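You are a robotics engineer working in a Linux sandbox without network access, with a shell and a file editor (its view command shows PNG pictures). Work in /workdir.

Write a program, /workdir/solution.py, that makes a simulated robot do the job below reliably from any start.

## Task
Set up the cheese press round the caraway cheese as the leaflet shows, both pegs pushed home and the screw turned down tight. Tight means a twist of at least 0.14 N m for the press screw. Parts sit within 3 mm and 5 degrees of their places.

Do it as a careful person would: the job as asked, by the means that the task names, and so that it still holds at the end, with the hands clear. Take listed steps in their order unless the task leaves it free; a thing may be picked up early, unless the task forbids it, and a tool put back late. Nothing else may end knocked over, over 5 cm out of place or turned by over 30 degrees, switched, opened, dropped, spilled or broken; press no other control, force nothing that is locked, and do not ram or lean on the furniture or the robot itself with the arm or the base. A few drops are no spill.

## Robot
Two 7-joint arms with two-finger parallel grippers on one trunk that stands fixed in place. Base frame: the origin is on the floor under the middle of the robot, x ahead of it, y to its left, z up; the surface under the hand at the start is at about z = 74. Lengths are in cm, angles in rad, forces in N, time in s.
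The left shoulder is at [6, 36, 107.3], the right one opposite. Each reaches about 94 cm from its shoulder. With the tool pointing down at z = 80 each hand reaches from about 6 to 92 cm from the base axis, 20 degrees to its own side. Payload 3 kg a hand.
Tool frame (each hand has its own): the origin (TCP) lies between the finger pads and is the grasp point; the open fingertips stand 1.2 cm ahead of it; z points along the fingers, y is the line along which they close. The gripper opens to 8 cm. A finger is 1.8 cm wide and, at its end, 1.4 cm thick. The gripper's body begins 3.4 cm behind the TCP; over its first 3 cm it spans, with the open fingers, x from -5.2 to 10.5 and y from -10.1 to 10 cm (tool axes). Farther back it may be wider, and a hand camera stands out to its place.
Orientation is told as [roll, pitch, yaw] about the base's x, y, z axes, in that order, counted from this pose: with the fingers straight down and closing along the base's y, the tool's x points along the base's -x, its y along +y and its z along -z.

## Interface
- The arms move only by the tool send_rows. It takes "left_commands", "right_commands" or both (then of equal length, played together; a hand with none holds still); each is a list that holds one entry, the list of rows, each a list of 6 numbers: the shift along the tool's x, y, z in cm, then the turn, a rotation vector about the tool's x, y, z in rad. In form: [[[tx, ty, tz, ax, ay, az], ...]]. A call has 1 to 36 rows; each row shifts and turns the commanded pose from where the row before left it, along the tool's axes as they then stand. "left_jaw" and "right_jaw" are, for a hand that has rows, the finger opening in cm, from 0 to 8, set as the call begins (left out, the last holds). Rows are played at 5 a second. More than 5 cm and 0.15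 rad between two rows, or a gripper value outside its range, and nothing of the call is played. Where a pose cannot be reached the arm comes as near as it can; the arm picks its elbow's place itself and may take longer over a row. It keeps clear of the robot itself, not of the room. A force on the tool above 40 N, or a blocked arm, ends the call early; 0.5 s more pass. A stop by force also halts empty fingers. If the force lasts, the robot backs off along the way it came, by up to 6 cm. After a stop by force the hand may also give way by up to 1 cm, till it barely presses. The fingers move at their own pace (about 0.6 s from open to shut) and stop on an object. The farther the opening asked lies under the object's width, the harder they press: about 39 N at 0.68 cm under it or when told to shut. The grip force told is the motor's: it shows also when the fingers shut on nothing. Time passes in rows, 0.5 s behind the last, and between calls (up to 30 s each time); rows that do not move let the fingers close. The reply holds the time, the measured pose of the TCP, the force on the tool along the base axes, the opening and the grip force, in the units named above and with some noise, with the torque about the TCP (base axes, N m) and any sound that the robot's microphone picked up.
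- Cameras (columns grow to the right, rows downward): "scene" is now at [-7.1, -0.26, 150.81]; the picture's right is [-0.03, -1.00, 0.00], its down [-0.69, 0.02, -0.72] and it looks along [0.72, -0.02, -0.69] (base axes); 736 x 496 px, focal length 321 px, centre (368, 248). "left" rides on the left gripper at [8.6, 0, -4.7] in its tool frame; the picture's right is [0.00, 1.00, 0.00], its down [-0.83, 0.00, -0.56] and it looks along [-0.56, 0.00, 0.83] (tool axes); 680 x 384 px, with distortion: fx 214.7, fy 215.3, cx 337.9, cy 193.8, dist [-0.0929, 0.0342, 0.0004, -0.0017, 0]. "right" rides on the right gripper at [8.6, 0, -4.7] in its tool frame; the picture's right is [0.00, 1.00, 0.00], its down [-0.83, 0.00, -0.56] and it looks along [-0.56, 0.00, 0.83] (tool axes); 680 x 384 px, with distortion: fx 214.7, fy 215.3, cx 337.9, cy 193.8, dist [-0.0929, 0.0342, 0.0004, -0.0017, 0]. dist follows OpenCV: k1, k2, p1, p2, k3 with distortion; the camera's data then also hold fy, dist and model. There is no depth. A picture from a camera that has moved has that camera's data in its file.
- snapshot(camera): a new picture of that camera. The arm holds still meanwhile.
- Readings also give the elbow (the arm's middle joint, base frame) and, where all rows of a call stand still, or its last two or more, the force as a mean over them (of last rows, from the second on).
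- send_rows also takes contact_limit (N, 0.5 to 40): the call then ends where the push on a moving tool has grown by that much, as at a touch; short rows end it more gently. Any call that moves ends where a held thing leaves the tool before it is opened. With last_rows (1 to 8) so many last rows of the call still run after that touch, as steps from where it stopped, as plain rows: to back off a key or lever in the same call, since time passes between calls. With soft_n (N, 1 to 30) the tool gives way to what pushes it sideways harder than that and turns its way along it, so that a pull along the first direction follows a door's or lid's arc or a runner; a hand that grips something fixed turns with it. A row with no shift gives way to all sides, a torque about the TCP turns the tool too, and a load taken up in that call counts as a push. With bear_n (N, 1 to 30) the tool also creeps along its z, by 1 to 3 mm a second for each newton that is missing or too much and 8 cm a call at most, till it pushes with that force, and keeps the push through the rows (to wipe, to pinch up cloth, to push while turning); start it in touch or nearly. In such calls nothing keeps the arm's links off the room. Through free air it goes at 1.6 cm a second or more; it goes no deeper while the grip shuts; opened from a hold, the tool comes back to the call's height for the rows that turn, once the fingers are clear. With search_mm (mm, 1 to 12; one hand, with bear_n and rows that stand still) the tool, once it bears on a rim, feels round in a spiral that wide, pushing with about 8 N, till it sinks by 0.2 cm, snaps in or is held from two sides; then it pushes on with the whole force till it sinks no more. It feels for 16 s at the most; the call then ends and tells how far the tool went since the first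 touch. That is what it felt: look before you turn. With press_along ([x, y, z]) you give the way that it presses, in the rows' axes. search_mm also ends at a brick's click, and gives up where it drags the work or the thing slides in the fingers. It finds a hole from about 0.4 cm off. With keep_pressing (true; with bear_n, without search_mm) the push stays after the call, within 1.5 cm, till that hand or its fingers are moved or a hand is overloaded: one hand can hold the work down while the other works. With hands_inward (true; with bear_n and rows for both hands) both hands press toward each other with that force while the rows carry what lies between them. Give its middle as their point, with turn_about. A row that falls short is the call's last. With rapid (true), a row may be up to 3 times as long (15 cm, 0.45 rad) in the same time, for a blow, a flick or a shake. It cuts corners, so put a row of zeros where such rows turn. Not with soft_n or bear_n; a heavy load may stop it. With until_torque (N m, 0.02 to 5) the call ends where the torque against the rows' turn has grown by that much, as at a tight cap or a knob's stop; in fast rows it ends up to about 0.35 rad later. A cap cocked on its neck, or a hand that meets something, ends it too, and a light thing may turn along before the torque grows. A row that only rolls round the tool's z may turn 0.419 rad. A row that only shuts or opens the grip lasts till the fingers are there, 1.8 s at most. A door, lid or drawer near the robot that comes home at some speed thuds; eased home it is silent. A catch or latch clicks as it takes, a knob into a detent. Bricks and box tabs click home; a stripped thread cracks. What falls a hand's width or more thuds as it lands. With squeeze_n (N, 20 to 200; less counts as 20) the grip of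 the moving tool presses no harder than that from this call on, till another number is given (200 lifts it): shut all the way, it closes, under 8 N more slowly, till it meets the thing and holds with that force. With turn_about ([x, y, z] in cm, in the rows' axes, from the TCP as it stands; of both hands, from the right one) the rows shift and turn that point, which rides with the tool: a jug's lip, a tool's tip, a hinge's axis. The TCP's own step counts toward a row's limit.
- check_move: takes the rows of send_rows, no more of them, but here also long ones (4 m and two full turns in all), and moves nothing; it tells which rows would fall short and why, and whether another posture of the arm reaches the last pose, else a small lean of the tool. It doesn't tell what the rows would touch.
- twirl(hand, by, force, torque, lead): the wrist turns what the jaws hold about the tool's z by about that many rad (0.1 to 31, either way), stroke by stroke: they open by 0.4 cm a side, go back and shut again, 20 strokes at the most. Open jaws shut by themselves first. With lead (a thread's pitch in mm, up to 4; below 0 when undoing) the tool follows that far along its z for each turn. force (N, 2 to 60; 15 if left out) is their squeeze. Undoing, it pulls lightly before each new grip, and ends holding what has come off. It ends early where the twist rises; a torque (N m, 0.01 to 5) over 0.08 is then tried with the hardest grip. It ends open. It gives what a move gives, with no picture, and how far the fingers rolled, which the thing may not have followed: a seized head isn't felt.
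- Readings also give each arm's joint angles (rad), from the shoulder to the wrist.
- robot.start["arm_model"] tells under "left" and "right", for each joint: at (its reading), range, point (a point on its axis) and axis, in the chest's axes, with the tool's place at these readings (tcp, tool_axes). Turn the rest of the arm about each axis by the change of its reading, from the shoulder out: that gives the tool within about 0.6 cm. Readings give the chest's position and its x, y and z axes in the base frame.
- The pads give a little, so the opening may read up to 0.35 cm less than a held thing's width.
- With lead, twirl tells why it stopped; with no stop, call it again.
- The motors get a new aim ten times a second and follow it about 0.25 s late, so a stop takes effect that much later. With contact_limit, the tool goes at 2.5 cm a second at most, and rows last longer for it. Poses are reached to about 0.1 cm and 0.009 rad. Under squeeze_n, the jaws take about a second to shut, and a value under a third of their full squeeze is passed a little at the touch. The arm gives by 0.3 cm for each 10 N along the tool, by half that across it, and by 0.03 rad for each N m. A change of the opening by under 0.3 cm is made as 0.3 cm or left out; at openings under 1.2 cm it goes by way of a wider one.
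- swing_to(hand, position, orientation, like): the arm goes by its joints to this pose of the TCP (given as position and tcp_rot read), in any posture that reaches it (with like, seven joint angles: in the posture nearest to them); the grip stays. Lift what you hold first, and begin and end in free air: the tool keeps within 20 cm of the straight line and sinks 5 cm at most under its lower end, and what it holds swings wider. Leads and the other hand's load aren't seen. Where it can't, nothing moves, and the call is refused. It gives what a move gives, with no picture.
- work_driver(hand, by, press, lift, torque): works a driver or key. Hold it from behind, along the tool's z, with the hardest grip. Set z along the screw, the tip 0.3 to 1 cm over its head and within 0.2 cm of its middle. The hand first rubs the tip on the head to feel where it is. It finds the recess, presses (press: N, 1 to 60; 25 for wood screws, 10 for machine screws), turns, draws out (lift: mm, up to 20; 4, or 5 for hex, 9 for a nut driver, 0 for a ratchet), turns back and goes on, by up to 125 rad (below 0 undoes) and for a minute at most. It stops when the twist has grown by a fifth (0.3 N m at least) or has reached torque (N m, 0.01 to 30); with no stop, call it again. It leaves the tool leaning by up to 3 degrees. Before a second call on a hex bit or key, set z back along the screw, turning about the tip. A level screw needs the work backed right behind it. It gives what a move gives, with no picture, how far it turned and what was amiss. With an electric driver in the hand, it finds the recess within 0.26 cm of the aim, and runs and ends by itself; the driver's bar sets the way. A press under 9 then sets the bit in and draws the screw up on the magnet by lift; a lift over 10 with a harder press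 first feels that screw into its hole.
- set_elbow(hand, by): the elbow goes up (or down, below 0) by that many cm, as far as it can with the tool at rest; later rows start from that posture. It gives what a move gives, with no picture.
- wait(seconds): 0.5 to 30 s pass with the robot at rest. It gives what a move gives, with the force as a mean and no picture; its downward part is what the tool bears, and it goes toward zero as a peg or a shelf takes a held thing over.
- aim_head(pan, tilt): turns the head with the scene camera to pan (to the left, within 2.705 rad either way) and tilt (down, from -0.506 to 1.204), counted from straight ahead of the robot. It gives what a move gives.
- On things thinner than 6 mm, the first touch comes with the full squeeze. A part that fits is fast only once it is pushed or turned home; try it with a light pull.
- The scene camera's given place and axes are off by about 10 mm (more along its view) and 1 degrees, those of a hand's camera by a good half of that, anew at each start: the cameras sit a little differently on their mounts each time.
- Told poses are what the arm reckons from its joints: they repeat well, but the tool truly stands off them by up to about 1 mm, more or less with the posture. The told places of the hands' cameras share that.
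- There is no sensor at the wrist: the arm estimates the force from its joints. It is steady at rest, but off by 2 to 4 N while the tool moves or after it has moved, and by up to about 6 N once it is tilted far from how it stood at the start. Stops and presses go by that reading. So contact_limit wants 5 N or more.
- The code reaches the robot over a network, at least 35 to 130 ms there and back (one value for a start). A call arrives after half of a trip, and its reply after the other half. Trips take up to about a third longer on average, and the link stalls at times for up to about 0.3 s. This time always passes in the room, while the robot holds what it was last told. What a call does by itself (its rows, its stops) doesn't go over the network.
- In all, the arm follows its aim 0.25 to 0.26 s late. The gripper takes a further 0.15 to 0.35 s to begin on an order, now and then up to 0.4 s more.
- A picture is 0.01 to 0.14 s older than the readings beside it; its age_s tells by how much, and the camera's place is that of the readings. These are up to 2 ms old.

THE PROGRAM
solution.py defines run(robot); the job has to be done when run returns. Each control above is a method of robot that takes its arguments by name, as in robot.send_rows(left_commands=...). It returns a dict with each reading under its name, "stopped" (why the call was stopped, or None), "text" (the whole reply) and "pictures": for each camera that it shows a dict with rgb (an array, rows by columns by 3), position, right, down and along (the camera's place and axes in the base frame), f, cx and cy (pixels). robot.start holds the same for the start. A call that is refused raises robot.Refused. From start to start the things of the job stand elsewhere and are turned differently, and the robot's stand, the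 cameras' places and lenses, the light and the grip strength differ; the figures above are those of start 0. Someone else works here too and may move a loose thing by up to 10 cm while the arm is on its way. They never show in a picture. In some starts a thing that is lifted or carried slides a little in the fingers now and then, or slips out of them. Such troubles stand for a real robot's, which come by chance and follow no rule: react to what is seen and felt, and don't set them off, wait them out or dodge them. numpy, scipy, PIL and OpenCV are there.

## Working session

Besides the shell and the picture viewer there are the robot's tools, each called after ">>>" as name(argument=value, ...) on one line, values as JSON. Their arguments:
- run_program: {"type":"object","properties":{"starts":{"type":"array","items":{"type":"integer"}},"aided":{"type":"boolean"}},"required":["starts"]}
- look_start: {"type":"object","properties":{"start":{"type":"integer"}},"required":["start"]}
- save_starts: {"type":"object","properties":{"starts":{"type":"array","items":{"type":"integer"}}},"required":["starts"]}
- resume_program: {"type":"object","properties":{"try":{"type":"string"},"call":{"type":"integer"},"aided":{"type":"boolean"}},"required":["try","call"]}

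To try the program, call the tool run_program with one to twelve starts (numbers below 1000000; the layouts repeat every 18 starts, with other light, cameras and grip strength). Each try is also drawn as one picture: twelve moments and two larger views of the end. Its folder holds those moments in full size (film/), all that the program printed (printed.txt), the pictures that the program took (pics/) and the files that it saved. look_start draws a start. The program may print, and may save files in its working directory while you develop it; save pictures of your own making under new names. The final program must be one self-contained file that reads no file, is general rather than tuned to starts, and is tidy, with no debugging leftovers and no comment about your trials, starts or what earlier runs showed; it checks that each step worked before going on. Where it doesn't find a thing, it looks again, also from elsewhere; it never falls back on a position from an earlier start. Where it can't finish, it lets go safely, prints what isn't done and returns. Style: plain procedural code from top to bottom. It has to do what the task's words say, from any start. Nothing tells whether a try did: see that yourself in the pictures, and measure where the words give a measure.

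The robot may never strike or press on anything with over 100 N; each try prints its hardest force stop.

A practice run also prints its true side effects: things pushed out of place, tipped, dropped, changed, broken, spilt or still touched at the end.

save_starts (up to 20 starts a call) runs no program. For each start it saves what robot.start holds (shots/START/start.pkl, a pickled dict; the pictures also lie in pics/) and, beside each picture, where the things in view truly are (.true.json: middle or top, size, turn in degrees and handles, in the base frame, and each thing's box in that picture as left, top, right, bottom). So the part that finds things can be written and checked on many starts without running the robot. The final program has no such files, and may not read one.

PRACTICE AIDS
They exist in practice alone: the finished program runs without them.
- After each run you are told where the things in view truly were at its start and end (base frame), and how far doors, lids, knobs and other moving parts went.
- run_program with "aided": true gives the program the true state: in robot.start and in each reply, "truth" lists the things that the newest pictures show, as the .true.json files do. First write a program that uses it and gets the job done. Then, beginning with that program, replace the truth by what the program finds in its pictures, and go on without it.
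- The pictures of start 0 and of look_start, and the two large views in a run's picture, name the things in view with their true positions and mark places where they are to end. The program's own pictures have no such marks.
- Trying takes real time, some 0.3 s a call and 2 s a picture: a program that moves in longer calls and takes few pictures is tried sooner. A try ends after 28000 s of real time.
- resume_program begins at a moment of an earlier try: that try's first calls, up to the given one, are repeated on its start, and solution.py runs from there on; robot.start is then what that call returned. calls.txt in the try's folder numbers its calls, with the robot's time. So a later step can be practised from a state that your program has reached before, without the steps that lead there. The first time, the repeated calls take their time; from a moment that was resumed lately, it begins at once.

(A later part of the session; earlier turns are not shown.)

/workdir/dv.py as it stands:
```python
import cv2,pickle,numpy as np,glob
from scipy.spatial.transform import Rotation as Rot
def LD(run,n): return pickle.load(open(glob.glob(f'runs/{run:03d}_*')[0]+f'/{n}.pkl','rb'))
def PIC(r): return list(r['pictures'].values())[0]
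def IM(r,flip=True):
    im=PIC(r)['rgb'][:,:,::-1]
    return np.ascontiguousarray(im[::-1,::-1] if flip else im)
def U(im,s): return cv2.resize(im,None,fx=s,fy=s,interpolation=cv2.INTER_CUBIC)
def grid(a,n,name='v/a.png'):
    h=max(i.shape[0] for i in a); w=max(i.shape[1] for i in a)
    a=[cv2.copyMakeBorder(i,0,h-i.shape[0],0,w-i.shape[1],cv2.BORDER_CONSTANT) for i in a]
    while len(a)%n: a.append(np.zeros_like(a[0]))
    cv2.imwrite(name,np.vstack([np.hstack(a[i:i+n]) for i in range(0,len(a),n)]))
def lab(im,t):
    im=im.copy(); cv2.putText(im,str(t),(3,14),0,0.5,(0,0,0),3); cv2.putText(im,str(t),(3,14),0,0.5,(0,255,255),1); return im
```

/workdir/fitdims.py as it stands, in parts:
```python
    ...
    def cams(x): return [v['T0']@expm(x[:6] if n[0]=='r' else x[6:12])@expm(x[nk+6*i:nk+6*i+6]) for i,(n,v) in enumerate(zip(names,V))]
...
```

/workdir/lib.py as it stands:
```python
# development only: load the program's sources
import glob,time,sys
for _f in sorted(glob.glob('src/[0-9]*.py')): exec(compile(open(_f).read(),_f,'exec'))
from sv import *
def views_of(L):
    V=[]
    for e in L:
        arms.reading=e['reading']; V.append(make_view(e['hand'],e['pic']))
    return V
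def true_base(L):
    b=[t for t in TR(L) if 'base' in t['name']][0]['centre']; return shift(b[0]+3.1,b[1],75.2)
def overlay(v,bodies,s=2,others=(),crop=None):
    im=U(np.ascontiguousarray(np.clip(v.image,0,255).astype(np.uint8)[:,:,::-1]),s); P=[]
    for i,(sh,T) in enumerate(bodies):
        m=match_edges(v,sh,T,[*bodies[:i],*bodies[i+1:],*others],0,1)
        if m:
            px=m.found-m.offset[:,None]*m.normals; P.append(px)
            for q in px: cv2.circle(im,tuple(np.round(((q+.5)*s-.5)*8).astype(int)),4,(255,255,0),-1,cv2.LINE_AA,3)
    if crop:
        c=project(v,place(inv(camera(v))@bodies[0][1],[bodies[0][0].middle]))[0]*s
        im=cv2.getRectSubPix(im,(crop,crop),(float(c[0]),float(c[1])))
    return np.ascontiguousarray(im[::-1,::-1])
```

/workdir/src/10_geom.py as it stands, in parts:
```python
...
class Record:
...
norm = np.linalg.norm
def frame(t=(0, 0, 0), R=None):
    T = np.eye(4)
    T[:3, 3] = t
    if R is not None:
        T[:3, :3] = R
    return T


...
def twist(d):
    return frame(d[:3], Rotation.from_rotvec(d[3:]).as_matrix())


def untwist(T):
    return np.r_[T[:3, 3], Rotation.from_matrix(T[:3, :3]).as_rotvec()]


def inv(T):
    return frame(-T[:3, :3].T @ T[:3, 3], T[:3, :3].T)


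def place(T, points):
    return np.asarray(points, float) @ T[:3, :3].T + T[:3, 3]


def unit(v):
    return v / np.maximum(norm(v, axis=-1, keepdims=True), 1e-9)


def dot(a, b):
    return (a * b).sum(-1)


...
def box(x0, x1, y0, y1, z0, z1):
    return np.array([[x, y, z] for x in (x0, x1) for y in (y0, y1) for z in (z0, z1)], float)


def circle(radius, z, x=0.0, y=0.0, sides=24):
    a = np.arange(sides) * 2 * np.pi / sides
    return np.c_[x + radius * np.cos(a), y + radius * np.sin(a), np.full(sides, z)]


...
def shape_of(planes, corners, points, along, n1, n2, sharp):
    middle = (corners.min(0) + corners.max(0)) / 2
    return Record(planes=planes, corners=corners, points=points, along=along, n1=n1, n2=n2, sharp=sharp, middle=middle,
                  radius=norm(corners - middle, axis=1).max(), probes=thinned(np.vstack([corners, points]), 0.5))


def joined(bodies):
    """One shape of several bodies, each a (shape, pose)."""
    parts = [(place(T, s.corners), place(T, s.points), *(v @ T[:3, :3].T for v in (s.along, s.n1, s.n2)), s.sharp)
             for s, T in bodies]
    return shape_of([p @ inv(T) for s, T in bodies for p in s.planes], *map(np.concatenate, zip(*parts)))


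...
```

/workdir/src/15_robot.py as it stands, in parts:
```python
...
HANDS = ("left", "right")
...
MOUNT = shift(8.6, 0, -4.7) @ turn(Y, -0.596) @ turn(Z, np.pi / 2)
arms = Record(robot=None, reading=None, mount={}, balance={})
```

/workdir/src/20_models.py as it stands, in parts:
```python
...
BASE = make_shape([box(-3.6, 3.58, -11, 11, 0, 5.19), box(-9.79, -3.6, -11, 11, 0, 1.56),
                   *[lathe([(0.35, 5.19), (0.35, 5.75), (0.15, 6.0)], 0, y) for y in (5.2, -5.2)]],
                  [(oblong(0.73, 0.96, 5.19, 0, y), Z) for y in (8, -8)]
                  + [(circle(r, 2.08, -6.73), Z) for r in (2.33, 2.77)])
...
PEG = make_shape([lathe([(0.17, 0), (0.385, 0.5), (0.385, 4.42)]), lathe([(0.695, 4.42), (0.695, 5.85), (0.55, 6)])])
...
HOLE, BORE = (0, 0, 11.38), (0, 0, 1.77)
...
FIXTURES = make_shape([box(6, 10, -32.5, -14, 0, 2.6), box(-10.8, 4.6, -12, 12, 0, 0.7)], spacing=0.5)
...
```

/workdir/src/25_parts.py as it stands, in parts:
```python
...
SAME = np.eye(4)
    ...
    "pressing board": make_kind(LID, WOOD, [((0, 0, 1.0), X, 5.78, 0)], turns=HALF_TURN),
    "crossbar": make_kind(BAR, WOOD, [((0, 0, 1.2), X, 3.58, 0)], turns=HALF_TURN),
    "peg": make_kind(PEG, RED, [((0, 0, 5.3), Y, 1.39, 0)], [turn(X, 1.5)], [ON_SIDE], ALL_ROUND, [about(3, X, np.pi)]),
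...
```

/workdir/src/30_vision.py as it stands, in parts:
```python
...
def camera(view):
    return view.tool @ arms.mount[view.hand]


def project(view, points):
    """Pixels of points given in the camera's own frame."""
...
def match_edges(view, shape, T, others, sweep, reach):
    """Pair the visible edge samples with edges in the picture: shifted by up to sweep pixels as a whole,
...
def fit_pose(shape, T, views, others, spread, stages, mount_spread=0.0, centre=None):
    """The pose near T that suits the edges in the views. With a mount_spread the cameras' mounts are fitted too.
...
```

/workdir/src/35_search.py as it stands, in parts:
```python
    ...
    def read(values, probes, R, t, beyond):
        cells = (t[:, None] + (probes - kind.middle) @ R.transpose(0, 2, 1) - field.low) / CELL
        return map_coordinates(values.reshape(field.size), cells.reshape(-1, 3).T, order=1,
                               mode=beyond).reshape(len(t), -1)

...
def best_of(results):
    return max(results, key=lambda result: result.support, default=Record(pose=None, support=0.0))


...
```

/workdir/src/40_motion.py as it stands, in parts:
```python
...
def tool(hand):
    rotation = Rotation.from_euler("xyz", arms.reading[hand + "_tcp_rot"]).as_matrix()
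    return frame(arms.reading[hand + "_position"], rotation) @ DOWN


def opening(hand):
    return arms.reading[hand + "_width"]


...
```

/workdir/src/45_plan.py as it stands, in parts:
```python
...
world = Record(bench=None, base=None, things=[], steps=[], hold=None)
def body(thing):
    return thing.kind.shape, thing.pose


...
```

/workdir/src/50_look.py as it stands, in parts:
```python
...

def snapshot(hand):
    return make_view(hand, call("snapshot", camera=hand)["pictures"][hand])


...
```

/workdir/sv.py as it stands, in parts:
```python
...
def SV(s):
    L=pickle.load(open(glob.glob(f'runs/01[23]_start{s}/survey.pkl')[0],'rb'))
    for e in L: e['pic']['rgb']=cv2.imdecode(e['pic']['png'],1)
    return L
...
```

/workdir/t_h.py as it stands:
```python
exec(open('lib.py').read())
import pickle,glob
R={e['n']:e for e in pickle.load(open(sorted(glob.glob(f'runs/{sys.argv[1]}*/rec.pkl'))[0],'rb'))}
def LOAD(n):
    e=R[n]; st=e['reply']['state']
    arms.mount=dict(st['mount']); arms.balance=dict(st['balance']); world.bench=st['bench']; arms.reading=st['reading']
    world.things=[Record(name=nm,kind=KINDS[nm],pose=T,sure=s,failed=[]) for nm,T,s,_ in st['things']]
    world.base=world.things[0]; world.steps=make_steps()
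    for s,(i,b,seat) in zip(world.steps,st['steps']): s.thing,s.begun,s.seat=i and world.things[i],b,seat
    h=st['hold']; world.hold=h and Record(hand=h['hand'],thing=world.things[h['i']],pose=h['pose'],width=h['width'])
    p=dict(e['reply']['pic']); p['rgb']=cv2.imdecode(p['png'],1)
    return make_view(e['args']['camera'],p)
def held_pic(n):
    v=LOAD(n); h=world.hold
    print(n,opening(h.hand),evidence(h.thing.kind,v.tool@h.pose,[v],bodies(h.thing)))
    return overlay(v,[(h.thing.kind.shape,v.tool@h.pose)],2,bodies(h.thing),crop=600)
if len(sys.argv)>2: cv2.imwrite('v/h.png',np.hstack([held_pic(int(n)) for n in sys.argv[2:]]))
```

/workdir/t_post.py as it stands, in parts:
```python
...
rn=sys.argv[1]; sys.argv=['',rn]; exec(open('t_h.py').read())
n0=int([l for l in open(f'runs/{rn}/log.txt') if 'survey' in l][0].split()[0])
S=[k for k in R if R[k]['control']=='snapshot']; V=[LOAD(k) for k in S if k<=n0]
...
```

View /workdir/v/h.png

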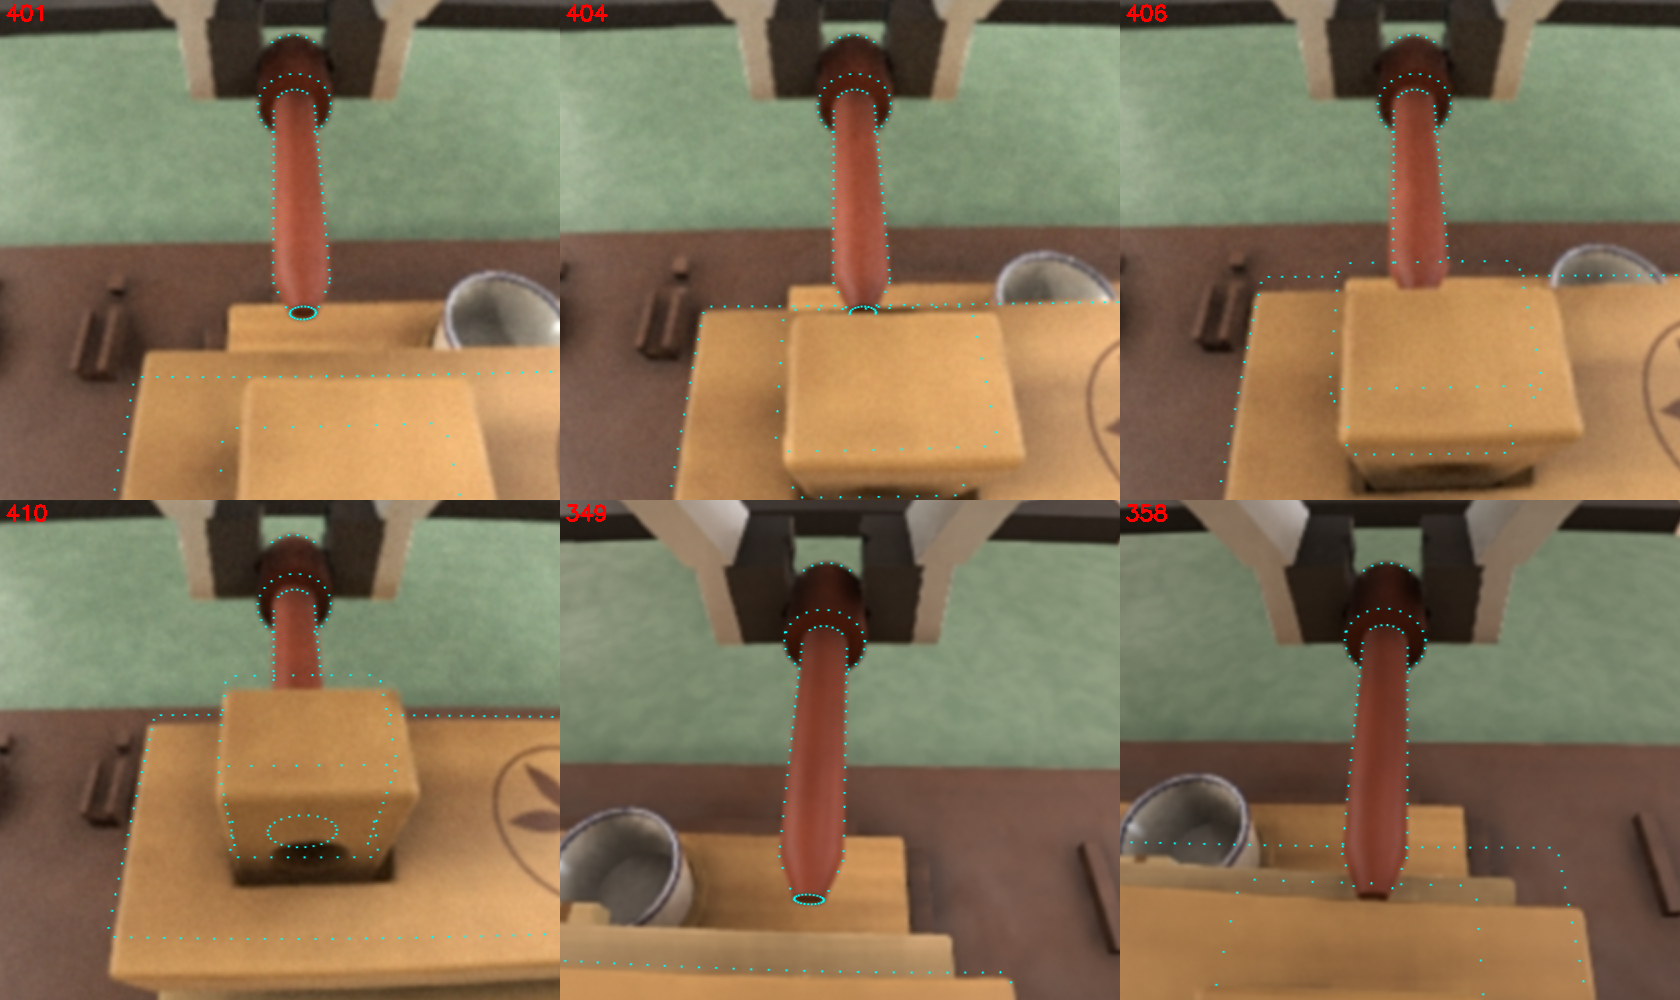

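```bash
cd /workdir && export OMP_NUM_THREADS=1 OPENBLAS_NUM_THREADS=1 && cat > t_hole.py <<'E'
# replay the hole measure on recorded peg insertions, against the truth
import sys,re
A=sys.argv[1:]; MODE=A[0]
for rn in A[1:]:
    sys.argv=['',rn]; exec(open('t_h.py').read())
    if MODE=='new': exec(open('t_hole_new.py').read())
    N=[int(l.split()[0]) for l in open(f'runs/{rn}/log.txt') if ' hole ' in l]
    old={int(l.split()[0]):eval(l.split('hole')[1]) for l in open(f'runs/{rn}/log.txt') if ' hole ' in l}
    out=[]; prev=-9
    for n in N:
        v=LOAD(n); h=world.hold
        st=[s for s in world.steps if s.thing is h.thing][0]; post=st.guides[0][0].thing; bar=world.steps[6].thing
        tr=R[n]['reply']['truth']; hp=place(post.pose,HOLE)
        ps=[t for t in tr if 'post' in t['name'] and abs(t['centre'][1]-hp[1])<2]; pg=[t for t in tr if 'peg' in t['name'] and norm(np.array(t['centre'])-hp)<7]
        bs=[t for t in tr if 'crossbar' in t['name']]
        if n-prev>2 or R[n-1]['control']=='snapshot': out.append('\n '+str(n)+' y%+.1f z%.1f:'%((pg[0]['centre'][1]-(ps or [dict(centre=hp)])[0]['centre'][1]),pg[0]['centre'][2]-75.2))
        prev=n
        tx=(bs[0]['centre'][0]-np.radians(bs[0]['yaw']+90)*(hp[1]-bs[0]['centre'][1])+np.radians(bs[0]['tilt'])*1.4-hp[0]) if bs else np.nan
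        if MODE=='new':
            hh,s=hole_new(v,post,bar,h,-X); m=hh-hp; out.append(f"[{tx:.1f} {m[0]:.2f} {m[1]:.2f} {m[2]:.2f} {s:.2f}]")
        else: out.append(f"[{tx:.1f} {old[n][0]:.1f}]")
    print(rn,re.sub(r'(?<![0-9])0\.','.',''.join(out)),flush=True)
E
python t_hole.py old $(ls runs | grep '^025' | grep -v start3$ | head -4) > v/a.txt & python t_hole.py old $(ls runs | grep '^025' | tail -4) > v/b.txt; wait; cat v/a.txt v/b.txt | cut -c1-150
```

```text
025_start1 
 190 y+.0 z14.0:[-.0 -.0]
 193 y+.0 z13.9:[.1 -.1][.2 .0][.2 .0][.2 -.0][.2 -.0]
 221 y+.1 z13.9:[-.2 -.1]
 224 y+.1 z13.9:[-.2 -.1][-.2 -.1][-.2 -.1][-.2 -.1][-.0 -.1]
025_start14 
 192 y+.0 z13.9:[-.2 .0]
 195 y-.1 z14.0:[-.2 .0][-.1 .0][-.1 -.0][-.1 -.1][.1 -.0]
 225 y+.1 z14.0:[-.2 -.1]
 228 y+.1 z13.9:[-.2 -.1][-.2 -.1][-.2 .0][-.1 -.1][-.1 -.1]
025_start16 
 191 y+.1 z14.0:[-.0 .0]
 194 y+.1 z13.9:[.3 .3][.8 .9]
 199 y+.0 z13.9:[.1 .0]
 202 y+.0 z13.7:[.7 .7]
 205 y+.0 z13.7:[.1 .1]
 208 y+.0 z14.0:[.1 .1][.1 .1][.1 .1][.1 .1][.1 .0]
 237 y+.0 z14.0:[.0 -.1]
 240 y+.1 z13.9:[.1 .1][.8 .6]
 245 y+.1 z13.8:[.0 -.0]
 248 y+.0 z13.6:[.6 .5]
 251 y+.0 z13.7:[.0 -.0]
 254 y+.0 z14.1:[.0 -.1][.0 -.1][.0 -.0][.0 -.1][.0 -.1]
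025_start18 
 195 y-.1 z14.0:[-.0 -.0]
 198 y-.1 z14.0:[-.0 -.0][.1 -.0][.2 .0][.2 .0][.2 -.1]
 228 y+.0 z14.0:[.0 -.0]
 231 y-.1 z13.9:[.0 -.0][.0 -.1][.0 -.0][.0 -.1][.0 -.0]
025_start20 
 214 y+.0 z14.0:[.1 -.0]
 217 y+.0 z13.9:[.1 .1][.1 -.0][.1 .0][.2 .0][.2 -.1]
 246 y-.1 z13.9:[.2 -.1]
 249 y+.0 z13.9:[.2 -.1][.2 -.1][.2 -.1][.2 -.1][.2 -.1]
025_start25 
 228 y+.0 z13.9:[-.0 .0]
 231 y+.0 z14.0:[-.0 .0][-.0 .1][-.0 .0][-.0 .1][-.0 .1]
 261 y+.0 z13.9:[-.1 .1]
 264 y+.0 z13.9:[.1 .0][.1 .1][.3 .2][.1 .1][.1 .1]
025_start3 
 349 y+.1 z13.9:[-.1 -.0]
 352 y+.0 z13.9:[.3 .5]
 355 y+.0 z13.8:[-.0 -.1]
 358 y+.1 z13.8:[.7 .0][1.1 1.1]
 365 y+.1 z14.0:[.1 -.0]
 368 y+.1 z14.0:[.1 .1][.1 .1][.1 .0][.1 .1][.1 .1]
 401 y-.3 z13.9:[.0 1.0]
 404 y-.2 z14.0:[.4 .1][.7 .0][.4 .1][.7 .4][1.2 .0]
 469 y-.1 z13.7:[-.0 .0]
 472 y-.2 z13.9:[.6 .2][.1 .2][-.0 .0][-.0 .0][.1 -.2]
 674 y+.0 z13.8:[-.1 .0]
 677 y+.1 z13.9:[.3 .5]
 680 y+.0 z13.8:[.0 .0]
 683 y+.0 z13.8:[.6 .6]
 686 y+.0 z13.7:[.0 .1]
 689 y+.0 z14.0:[.0 -.0][.0 .1][.0 .1][.0 .1][.0 .1]
025_start6 
 228 y+.1 z14.0:[-.1 -.1]
 231 y-.1 z14.0:[-.1 -.1][-.1 -.1][-.1 -.2][-.1 -.2][-.1 -.1]
 261 y+.0 z14.0:[.1 -.0]
 264 y+.1 z13.9:[.1 -.1][.1 -.0][.1 -.1][.1 -.1][.1 -.1]
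```

```bash
cd /workdir && export OMP_NUM_THREADS=1 OPENBLAS_NUM_THREADS=1 && cat > t_hole_new.py <<'E'
def hole_new(view,post,bar,hold,axis):
    hole=place(post.pose,HOLE)
    pair=joined([body(post),body(bar)]); others=[(PEG,view.tool@hold.pose)]
    def fitted(T):
        T=fit_pose(pair,T,[view],others,(0.15,0.15,0.04,0.004,0.015,0.01),[(10,4),(3,4),(0,3)],centre=frame(hole))
        ms=match_edges(view,pair,T,others,0,4)
        s=0 if not ms else (ms.length@(ms.strength*np.exp(-0.5*(ms.offset/ms.blur)**2)))/ms.length.sum()
        return Record(pose=T,support=s)
    best=best_of([fitted(frame(-p*axis+q*np.cross(Z,axis))) for p in np.arange(-0.4,1.3,0.2) for q in (-0.2,0,0.2)])
    return place(best.pose,hole),best.support
E
python t_hole.py new 025_start3 025_start1 025_start14 > v/a.txt & python t_hole.py new 025_start16 025_start25 025_start6 > v/b.txt; wait; cat v/a.txt v/b.txt | cut -c1-150
```

```text
025_start3 
 349 y+.1 z13.9:[-.1 .07 .01 .00 .86]
 352 y+.0 z13.9:[.3 .42 -.01 .05 .73]
 355 y+.0 z13.8:[-.0 .13 .05 -.01 .84]
 358 y+.1 z13.8:[.7 .72 .03 .02 .69][1.1 1.07 .05 .04 .72]
 365 y+.1 z14.0:[.1 .24 .10 .00 .79]
 368 y+.1 z14.0:[.1 .16 .03 .01 .84][.1 .13 .03 .02 .78][.1 .16 .01 .06 .85][.1 .15 .01 .09 .81][.1 .21 .05 .09 .83]
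 401 y-.3 z13.9:[.0 -.37 .11 .02 .82]
 404 y-.2 z14.0:[.4 .13 .08 .11 .88][.7 .41 .11 .16 .80][.4 .05 .10 .14 .86][.7 .40 .09 .17 .85][1.2 .82 .10 .18 .83]
 469 y-.1 z13.7:[-.0 -.32 .07 .08 .77]
 472 y-.2 z13.9:[.6 .26 .13 .16 .87][.1 .15 .08 .05 .87][-.0 -.30 .16 .12 .90][-.0 -.25 .14 .11 .90][.1 -.19 .16 .15 .88]
 674 y+.0 z13.8:[-.1 .03 .00 .01 .82]
 677 y+.1 z13.9:[.3 .47 -.02 .09 .78]
 680 y+.0 z13.8:[.0 .01 .01 .04 .82]
 683 y+.0 z13.8:[.6 .57 .03 .06 .79]
 686 y+.0 z13.7:[.0 .03 -.00 .00 .76]
 689 y+.0 z14.0:[.0 .19 -.02 .05 .68][.0 .13 .01 .05 .71][.0 .17 .02 .01 .58][.0 .13 .01 .05 .62][.0 .18 .02 .01 .58]
025_start1 
 190 y+.0 z14.0:[-.0 -.04 -.07 .02 .70]
 193 y+.0 z13.9:[.1 .02 -.05 .04 .86][.2 .03 -.07 -.01 .77][.2 -.00 -.05 .00 .82][.2 .02 -.08 .02 .73][.2 .02 -.08 .02 .76]
 221 y+.1 z13.9:[-.2 -.12 .03 .06 .80]
 224 y+.1 z13.9:[-.2 -.07 -.01 .04 .84][-.2 -.12 -.03 .03 .80][-.2 -.10 -.02 .05 .81][-.2 -.08 -.00 .03 .81][-.0 -.03 -.01 .04 .84]
025_start14 
 192 y+.0 z13.9:[-.2 -.00 -.10 .01 .88]
 195 y-.1 z14.0:[-.2 -.06 -.08 .02 .90][-.1 -.01 -.06 .03 .90][-.1 -.03 -.05 .06 .90][-.1 -.02 -.04 .06 .91][.1 -.02 -.08 .04 .90]
 225 y+.1 z14.0:[-.2 -.13 -.01 .00 .93]
 228 y+.1 z13.9:[-.2 -.16 -.07 -.00 .93][-.2 -.13 -.03 -.01 .89][-.2 -.12 -.02 -.00 .92][-.1 -.06 -.02 .01 .91][-.1 -.04 -.06 .05 .94]
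025_start16 
 191 y+.1 z14.0:[-.0 .07 -.05 .04 .88]
 194 y+.1 z13.9:[.3 .40 -.10 .05 .92][.8 .84 -.07 .06 .92]
 199 y+.0 z13.9:[.1 .09 -.07 .01 .88]
 202 y+.0 z13.7:[.7 .66 -.05 .06 .89]
 205 y+.0 z13.7:[.1 .06 -.06 -.05 .85]
 208 y+.0 z14.0:[.1 .15 -.06 .04 .88][.1 .14 -.07 .06 .90][.1 .16 -.08 .04 .90][.1 .14 -.09 .04 .86][.1 .14 -.07 .02 .82]
 237 y+.0 z14.0:[.0 -.11 .02 -.00 .88]
 240 y+.1 z13.9:[.1 .08 .02 .05 .89][.8 .60 .04 .10 .87]
 245 y+.1 z13.8:[.0 -.04 .04 .02 .92]
 248 y+.0 z13.6:[.6 .51 .02 .09 .87]
 251 y+.0 z13.7:[.0 .01 -.00 .03 .90]
 254 y+.0 z14.1:[.0 .01 .02 .05 .87][.0 -.01 .01 .07 .88][.0 .00 .06 .06 .90][.0 -.00 .02 .05 .91][.0 .01 .04 .06 .90]
025_start25 
 228 y+.0 z13.9:[-.0 -.05 .03 .03 .85]
 231 y+.0 z14.0:[-.0 .00 .01 .03 .86][-.0 .02 -.00 .01 .79][-.0 .00 .03 .00 .89][-.0 .02 -.00 .01 .86][-.0 .03 .02 .03 .87]
 261 y+.0 z13.9:[-.1 -.02 .02 .03 .78]
 264 y+.0 z13.9:[.1 .04 .03 .01 .87][.1 .06 .03 .03 .83][.3 .23 .04 .02 .91][.1 .08 .03 .04 .88][.1 .09 .04 .03 .85]
025_start6 
 228 y+.1 z14.0:[-.1 -.13 -.08 -.02 .79]
 231 y-.1 z14.0:[-.1 -.15 -.07 .00 .86][-.1 -.16 -.04 .02 .91][-.1 -.20 -.04 .02 .88][-.1 -.16 -.06 .03 .87][-.1 -.12 -.04 .02 .85]
 261 y+.0 z14.0:[.1 -.06 .04 -.05 .86]
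 264 y+.1 z13.9:[.1 -.11 .08 -.04 .84][.1 -.08 .08 -.06 .88][.1 -.08 .09 -.03 .92][.1 -.09 .08 -.03 .92][.1 -.05 .05 -.02 .90]
```

```bash
cd /workdir && export OMP_NUM_THREADS=1 OPENBLAS_NUM_THREADS=1 && cat > t_fing.py <<'E'
import sys
ims=[]
for rn,k in (('025_start3',12),('025_start6',8),('025_start14',3)):
    sys.argv=['',rn]; exec(open('t_h.py').read())
    S=[n for n in R if R[n]['control']=='snapshot']; v=LOAD(S[k]); st=R[S[20]]['reply']['state']; arms.mount=dict(st['mount'])
    print(rn,v.hand,opening(v.hand),np.round(untwist(inv(MOUNT)@arms.mount[v.hand]),3))
    s=5; im=U(np.ascontiguousarray(np.clip(v.image,0,255).astype(np.uint8)[:,:,::-1]),s)
    row=[]
    for sh,T in v.fingers:
        P=project(v,place(inv(camera(v))@T,box(-.9,.9,0,1.4,-.6,1.2)))
        for q in P: cv2.circle(im,tuple(np.round(((q+.5)*s-.5)).astype(int)),2,(255,255,0),-1)
        c=P.mean(0)*s; row.append(cv2.getRectSubPix(im,(600,420),(float(c[0]),float(c[1]+40))))
    ims.append(np.hstack(row[::-1]))
cv2.imwrite('v/h.png',np.vstack(ims))
E
python t_fing.py
```

```text
025_start3 right 8.01 [ 0.186 -0.052  0.56   0.006 -0.004  0.001]
025_start6 left 8.0 [-0.384 -0.02  -1.256 -0.005 -0.004 -0.003]
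025_start14 left 7.99 [ 4.200e-01  3.170e-01  1.077e+00 -1.000e-03 -1.000e-03 -9.000e-03]
```

View /workdir/v/h.png

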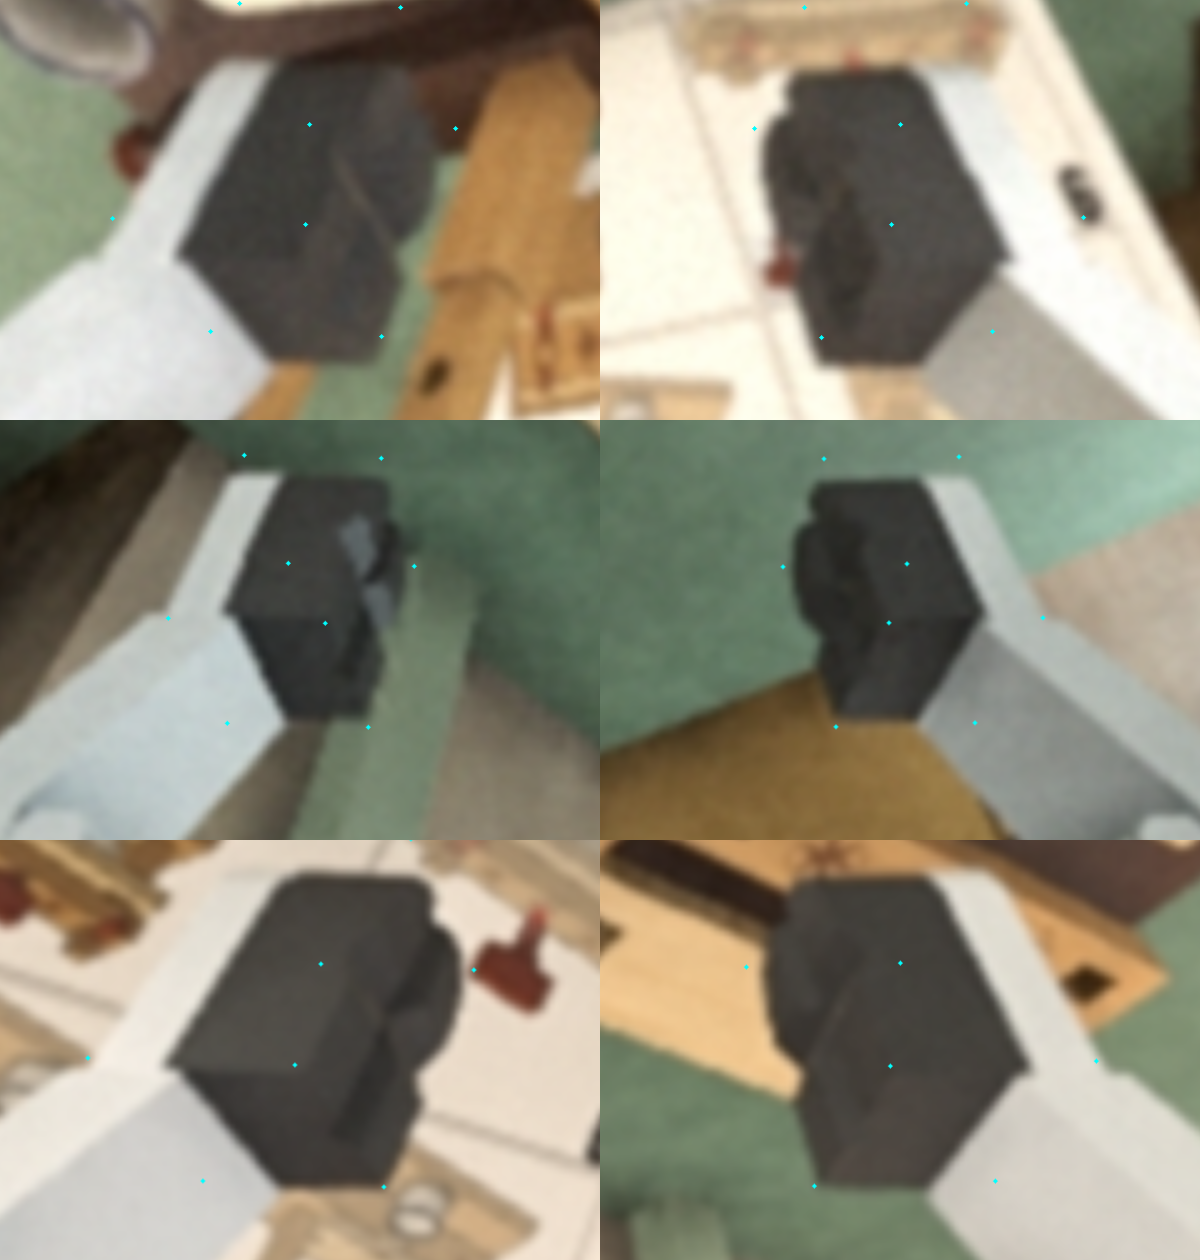

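```bash
cd /workdir && export OMP_NUM_THREADS=1 OPENBLAS_NUM_THREADS=1 && cat sv.py && cat > t_cal0.py <<'E'
# base-only calibration of all recorded surveys, as the program does it
exec(open('lib.py').read())
out={}
for rn in sys.argv[2:]:
    sys.argv_=rn
    R={e['n']:e for e in pickle.load(open(f'runs/{rn}/rec.pkl','rb'))}
    n0=int([l for l in open(f'runs/{rn}/log.txt') if 'survey' in l][0].split()[0])
    S=[k for k in R if R[k]['control']=='snapshot']; st=R[min(k for k in S if k>n0)]['reply']['state']
    L=[dict(hand=R[k]['args']['camera'],reading=R[k]['reply']['state']['reading'],pic=R[k]['reply']['pic'],truth=R[k]['reply'].get('truth')) for k in S if k<=n0]
    out[rn]=dict(L=L,mount=st['mount'],bench=st['bench'])
pickle.dump(out,open(sys.argv[1],'wb')); print(len(out))
E
for r in runs/02[0-5]_start*; do grep -l survey $r/log.txt 2>/dev/null | xargs -r -I{} sh -c 'head -3 {} | grep survey | cut -c1-40 | sed "s|^|{} |"'; done | cut -c1-70
```

```text
# development only: load the recorded surveys
import pickle,glob,cv2,numpy as np
from dv import U,grid,lab
def SV(s):
    L=pickle.load(open(glob.glob(f'runs/01[23]_start{s}/survey.pkl')[0],'rb'))
    for e in L: e['pic']['rgb']=cv2.imdecode(e['pic']['png'],1)
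    return L
def TR(L):
    d={}
    for e in L:
        for t in e['truth']: d[(t['name'],tuple(t['centre']))]=t
    return list(d.values())
def show(rgb): return np.ascontiguousarray(rgb[::-1,::-1,::-1])
runs/021_start0/log.txt 37 58s survey [65.0, 1.04, 75.11] []
runs/021_start5/log.txt 37 60s survey [75.01, 10.91, 75.18] [('l
runs/022_start1/log.txt 37 58s survey [70.02, 0.99, 75.12] []
runs/022_start14/log.txt 37 56s survey [65.01, 1.01, 75.25] [('le
runs/022_start16/log.txt 37 60s survey [70.0, 6.03, 75.2] []
runs/022_start3/log.txt 37 54s survey [65.05, 10.97, 75.25] []
runs/022_start4/log.txt 37 59s survey [75.01, 10.97, 75.1] []
runs/022_start6/log.txt 37 60s survey [74.99, 0.99, 75.1] []
runs/025_start1/log.txt 37 59s survey [70.02, 1.01, 75.09] []
runs/025_start14/log.txt 37 56s survey [65.01, 0.96, 75.19] [('le
runs/025_start16/log.txt 37 58s survey [70.01, 6.03, 75.19] []
runs/025_start18/log.txt 37 56s survey [64.98, 1.01, 75.2] []
runs/025_start20/log.txt 37 58s survey [69.96, 10.94, 75.25] []
runs/025_start25/log.txt 37 56s survey [64.95, 15.99, 75.23] []
runs/025_start3/log.txt 37 55s survey [65.05, 10.96, 75.34] [('p
runs/025_start6/log.txt 37 65s survey [74.97, 0.97, 75.21] []
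```

```bash
cd /workdir && export OMP_NUM_THREADS=1 OPENBLAS_NUM_THREADS=1 && python t_cal0.py v/sv25.pkl $(ls runs | grep '^025') 021_start0 021_start5 022_start4 && cat > t_pad.py <<'E'
exec(open('lib.py').read())
D=pickle.load(open('v/sv25.pkl','rb'))
CAM=[]
for rn,d in D.items():
    for e in d['L']: e['pic']=dict(e['pic'],rgb=cv2.imdecode(e['pic']['png'],1))
    V=views_of(d['L'])
    for h in HANDS: CAM.append((rn,h,d['mount'][h],[v for v in V if v.hand==h]))
C=pickle.load(open('v/cal.pkl','rb'))
for s in (2,7,8,9,10,11,12,13,15,17):
    L=SV(s); V=views_of(L); B=true_base(L); arms.mount=dict(C[s][1])
    V=[v for v in V if abs(camera(v)[1,3]-B[1,3])<20 and abs(norm(v.fingers[0][1][:3,3]-v.fingers[1][1][:3,3])-8)<.05]
    B=fit_pose(BASE,B,V,[(FIXTURES,B)],(2,2,.5,.0005,.0005,.2),[(3,3),(0,2),(0,2)],mount_spread=.6)
    for h in HANDS: CAM.append((s,h,arms.mount[h],[v for v in V if v.hand==h]))
pickle.dump([(a,h,M,[dict(hand=h,image=np.clip(v.image,0,255).astype(np.uint8),focal=v.focal,centre=v.centre,dist=v.dist) for v in V[:6]]) for a,h,M,V in CAM],open('v/cams.pkl','wb'))
print(len(CAM),[len(c[3]) for c in CAM])
E
python t_pad.py && cat > t_pad2.py <<'E'
exec(open('lib.py').read())
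CAM=pickle.load(open('v/cams.pkl','rb'))
def pads(p):
    y1,z0,z1,xb,y2=p; a=0.9; E=[]
    for s in (1,-1):
        E+=[((a,s*y1,z0+.2),(a,s*y1,z1-.2)),((-a+.2,s*y2,z0),(a-.2,s*y2,z0)),((a,s*4.35,z1),(a,s*(y1-.05),z1)),((xb,s*4.35,z0),(xb,s*(y2-.05),z0))]
    P=[];Al=[];K=[]
    for k,(u,w) in enumerate(E):
        u,w=np.array(u),np.array(w); n=max(1,int(norm(w-u)/.08))
        P+=[u+(w-u)*(i+.5)/n for i in range(n)]; Al+=[(w-u)/n]*n; K+=[k%4]*n
    P=np.array(P); N=np.tile(unit(MOUNT[:3,3]),(len(P),1))
    return shape_of([],P,P,np.array(Al),N,N,np.ones(len(P),bool)),np.array(K)
p=np.array([4.95,-.6,1.0,-.9,4.95])
def VV(c): return [Record(**dict(v,image=v['image'].astype(np.float32)),tool=SAME,fingers=[]) for v in c[3]]
for it in range(5):
    sh,K=pads(p); O=[]; Rs=[]
    for c in CAM:
        arms.mount={c[1]:c[2],HANDS[c[1]=='left']:MOUNT}; V=VV(c)
        T=fit_pose(sh,SAME,V,[],(.3,.3,.3,.002,.002,.002),[(10,4),(3,3),(0,2)],centre=SAME)
        O.append(untwist(T)); r=[[] for _ in range(4)]
        for v in V:
            m=match_edges(v,sh,T,[],0,2.5); 
            for k in range(4):
                i=np.flatnonzero(K==k); q=np.array(p); q[[0,4,2,3][k]]+=.01; s2,_=pads(q)
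                if len(s2.points)!=len(sh.points): q[[0,4,2,3][k]]-=.02; s2,_=pads(q); sg=-1
                else: sg=1
                L=inv(camera(v))@T; rate=sg*dot(project(v,place(L,s2.points))-project(v,place(L,sh.points)),m.normals)/.01
                r[k]+=list((m.offset/rate)[i][m.strength[i]>.5])
        Rs.append([np.median(x) if x else 0 for x in r])
    O=np.array(O); Rs=np.array(Rs); print(p.round(3),'mean',O.mean(0)[:3].round(3),'sd',O.std(0)[:3].round(3),'res',np.median(Rs,0).round(3),Rs.std(0).round(3),flush=True)
    # fold residuals and the mean offset into the dimensions
    from scipy.optimize import least_squares
    q=p.copy(); q[[0,4,2,3]]+=np.median(Rs,0); mo=np.median(O,0)[:3]*[1,0,1]
    v=VV(CAM[0])[0]; L=inv(MOUNT)
    def line(p,k,off):
        s,K=pads(p); P=s.points[K==k]; P=P[P[:,1]>0]; return project(v,place(L,P[[0,-1]]+off))
    def f(x):
        w=q.copy(); w[[0,4,2,3]]=x; o=[]
        for k in range(4):
            a,b=line(q,k,mo); n=unit(b-a)[::-1]*[1,-1]; o.append((line(w,k,0).mean(0)-a)@n)
        return o
    p=q.copy(); p[[0,4,2,3]]=least_squares(f,q[[0,4,2,3]],diff_step=1e-3).x
pickle.dump(p,open('v/pad.pkl','wb'))
ims=[]
for c,o in list(zip(CAM,O))[::7]:
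    arms.mount={c[1]:c[2]}; v=VV(c)[0]; im=U(np.ascontiguousarray(v.image.astype(np.uint8)[:,:,::-1]),4); P=project(v,place(inv(camera(v))@twist(o),sh.points))
    for q in P: cv2.circle(im,tuple(np.round(((q+.5)*4-.5)).astype(int)),1,(255,255,0),-1)
    cc=P[:len(P)//2].mean(0)*4; ims.append(cv2.getRectSubPix(im,(330,330),(float(cc[0]),float(cc[1]))))
cv2.imwrite('v/h.png',np.vstack([np.hstack(ims[:3]),np.hstack(ims[3:6])]))
print(np.round(O[:,:3],2).tolist())
E
python t_pad2.py
```

```text
11
42 [8, 8, 8, 8, 8, 8, 8, 8, 8, 8, 8, 8, 8, 8, 8, 8, 8, 8, 8, 8, 8, 8, 6, 5, 6, 5, 6, 6, 6, 6, 6, 6, 6, 5, 6, 6, 6, 5, 6, 6, 6, 5]
[ 4.95 -0.6   1.   -0.9   4.95] mean [-0.077  0.019  0.103] sd [0.056 0.037 0.07 ] res [ 0.01  -0.026 -0.106 -0.059] [0.003 0.007 0.02  0.017]
[ 4.912 -0.6    0.938 -0.807  4.808] mean [-0.002  0.021  0.004] sd [0.055 0.036 0.07 ] res [ 0.002 -0.002 -0.005 -0.001] [0.003 0.003 0.01  0.011]
[ 4.917 -0.6    0.935 -0.809  4.809] mean [-0.008  0.021  0.006] sd [0.055 0.036 0.07 ] res [ 0.    -0.001 -0.     0.   ] [0.003 0.003 0.01  0.011]
[ 4.917 -0.6    0.934 -0.81   4.808] mean [-0.007  0.021  0.006] sd [0.055 0.036 0.07 ] res [ 0. -0.  0.  0.] [0.003 0.003 0.01  0.011]
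[ 4.917 -0.6    0.933 -0.811  4.808] mean [-0.007  0.021  0.006] sd [0.055 0.036 0.07 ] res [ 0.    -0.     0.     0.001] [0.003 0.003 0.01  0.011]
[[-0.0, 0.04, 0.09], [-0.02, 0.01, 0.09], [-0.03, 0.04, -0.06], [-0.02, 0.04, -0.03], [0.06, 0.02, -0.05], [-0.01, 0.01, -0.02], [0.03, 0.04, -0.04], [0.0, 0.02, -0.02], [0.01, 0.03, -0.05], [-0.07, 0.02, -0.08], [0.0, -0.02, -0.03], [-0.08, 0.01, -0.0], [0.05, -0.01, -0.11], [-0.18, -0.04, -0.19], [0.03, -0.01, -0.01], [-0.07, -0.05, -0.12], [0.08, -0.03, 0.08], [-0.04, -0.06, 0.05], [-0.0, -0.01, -0.05], [0.01, 0.03, -0.03], [-0.09, 0.08, -0.09], [0.1, 0.14, 0.15], [0.01, -0.0, 0.06], [0.04, 0.03, -0.03], [-0.0, 0.02, 0.08], [-0.04, 0.06, 0.04], [0.02, 0.03, 0.0], [-0.04, 0.04, 0.01], [0.07, 0.01, 0.08], [-0.01, 0.01, 0.05], [0.05, 0.01, -0.03], [-0.01, 0.01, 0.1], [-0.01, 0.04, 0.05], [-0.1, 0.04, 0.1], [-0.07, 0.06, -0.01], [0.0, 0.0, 0.02], [0.01, 0.02, 0.01], [0.04, 0.03, 0.1], [-0.09, 0.1, 0.09], [0.0, 0.0, 0.07], [0.08, 0.03, 0.0], [0.01, 0.03, -0.03]]/workdir/t_pad2.py:28: RuntimeWarning: divide by zero encountered in divide
  r[k]+=list((m.offset/rate)[i][m.strength[i]>.5])
```

View /workdir/v/h.png

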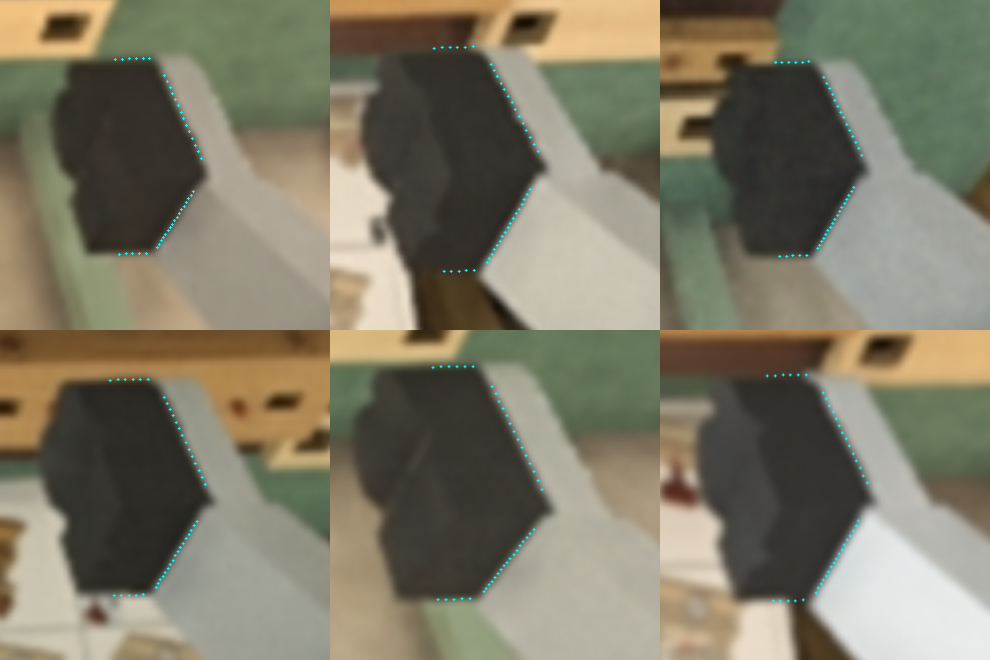

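```bash
cd /workdir && export OMP_NUM_THREADS=1 OPENBLAS_NUM_THREADS=1 && cat > t_pad3.py <<'E'
exec(open('lib.py').read())
from scipy.optimize import least_squares
y1,z0,z1,xb,y2=pickle.load(open('v/pad.pkl','rb'))
c=pickle.load(open('v/cams.pkl','rb'))[0]; v=Record(**c[3][0]); L=inv(MOUNT)
def lines(a,b,y1,y2,z0,z1): return [((a,y1,z0+.2),(a,y1,z1-.2)),((-.7,y2,z0),(.7,y2,z0)),((a,4.35,z1),(a,4.85,z1)),((b,4.35,z0),(b,4.8,z0))]
ref=[project(v,place(L,l)) for l in lines(.9,xb,y1,y2,z0,z1)]
def f(x):
    a,y,u,w=x; return [(project(v,place(L,l)).mean(0)-r[0])@(unit(r[1]-r[0])[::-1]*[1,-1]) for l,r in zip(lines(a,-a,y,y,u,w),ref)]
r=least_squares(f,[.9,4.9,-.8,.9]); print(r.x.round(3),r.fun.round(3))
for a in (.85,.9,.95,1.0):
    r=least_squares(lambda x:f([a,*x]),[4.9,-.8,.9]); print(a,r.x.round(3),r.fun.round(2))
E
python t_pad3.py
```

```text
[ 0.954  4.882 -0.537  0.893] [ 0. -0.  0. -0.]
0.85 [ 4.912 -0.55   0.97 ] [ 0.78 -0.86  0.    0.81]
0.9 [ 4.898 -0.544  0.933] [ 0.4  -0.45  0.    0.42]
0.95 [ 4.883 -0.538  0.897] [ 0.03 -0.04 -0.    0.03]
1.0 [ 4.869 -0.532  0.86 ] [-0.34  0.38  0.   -0.35]
```

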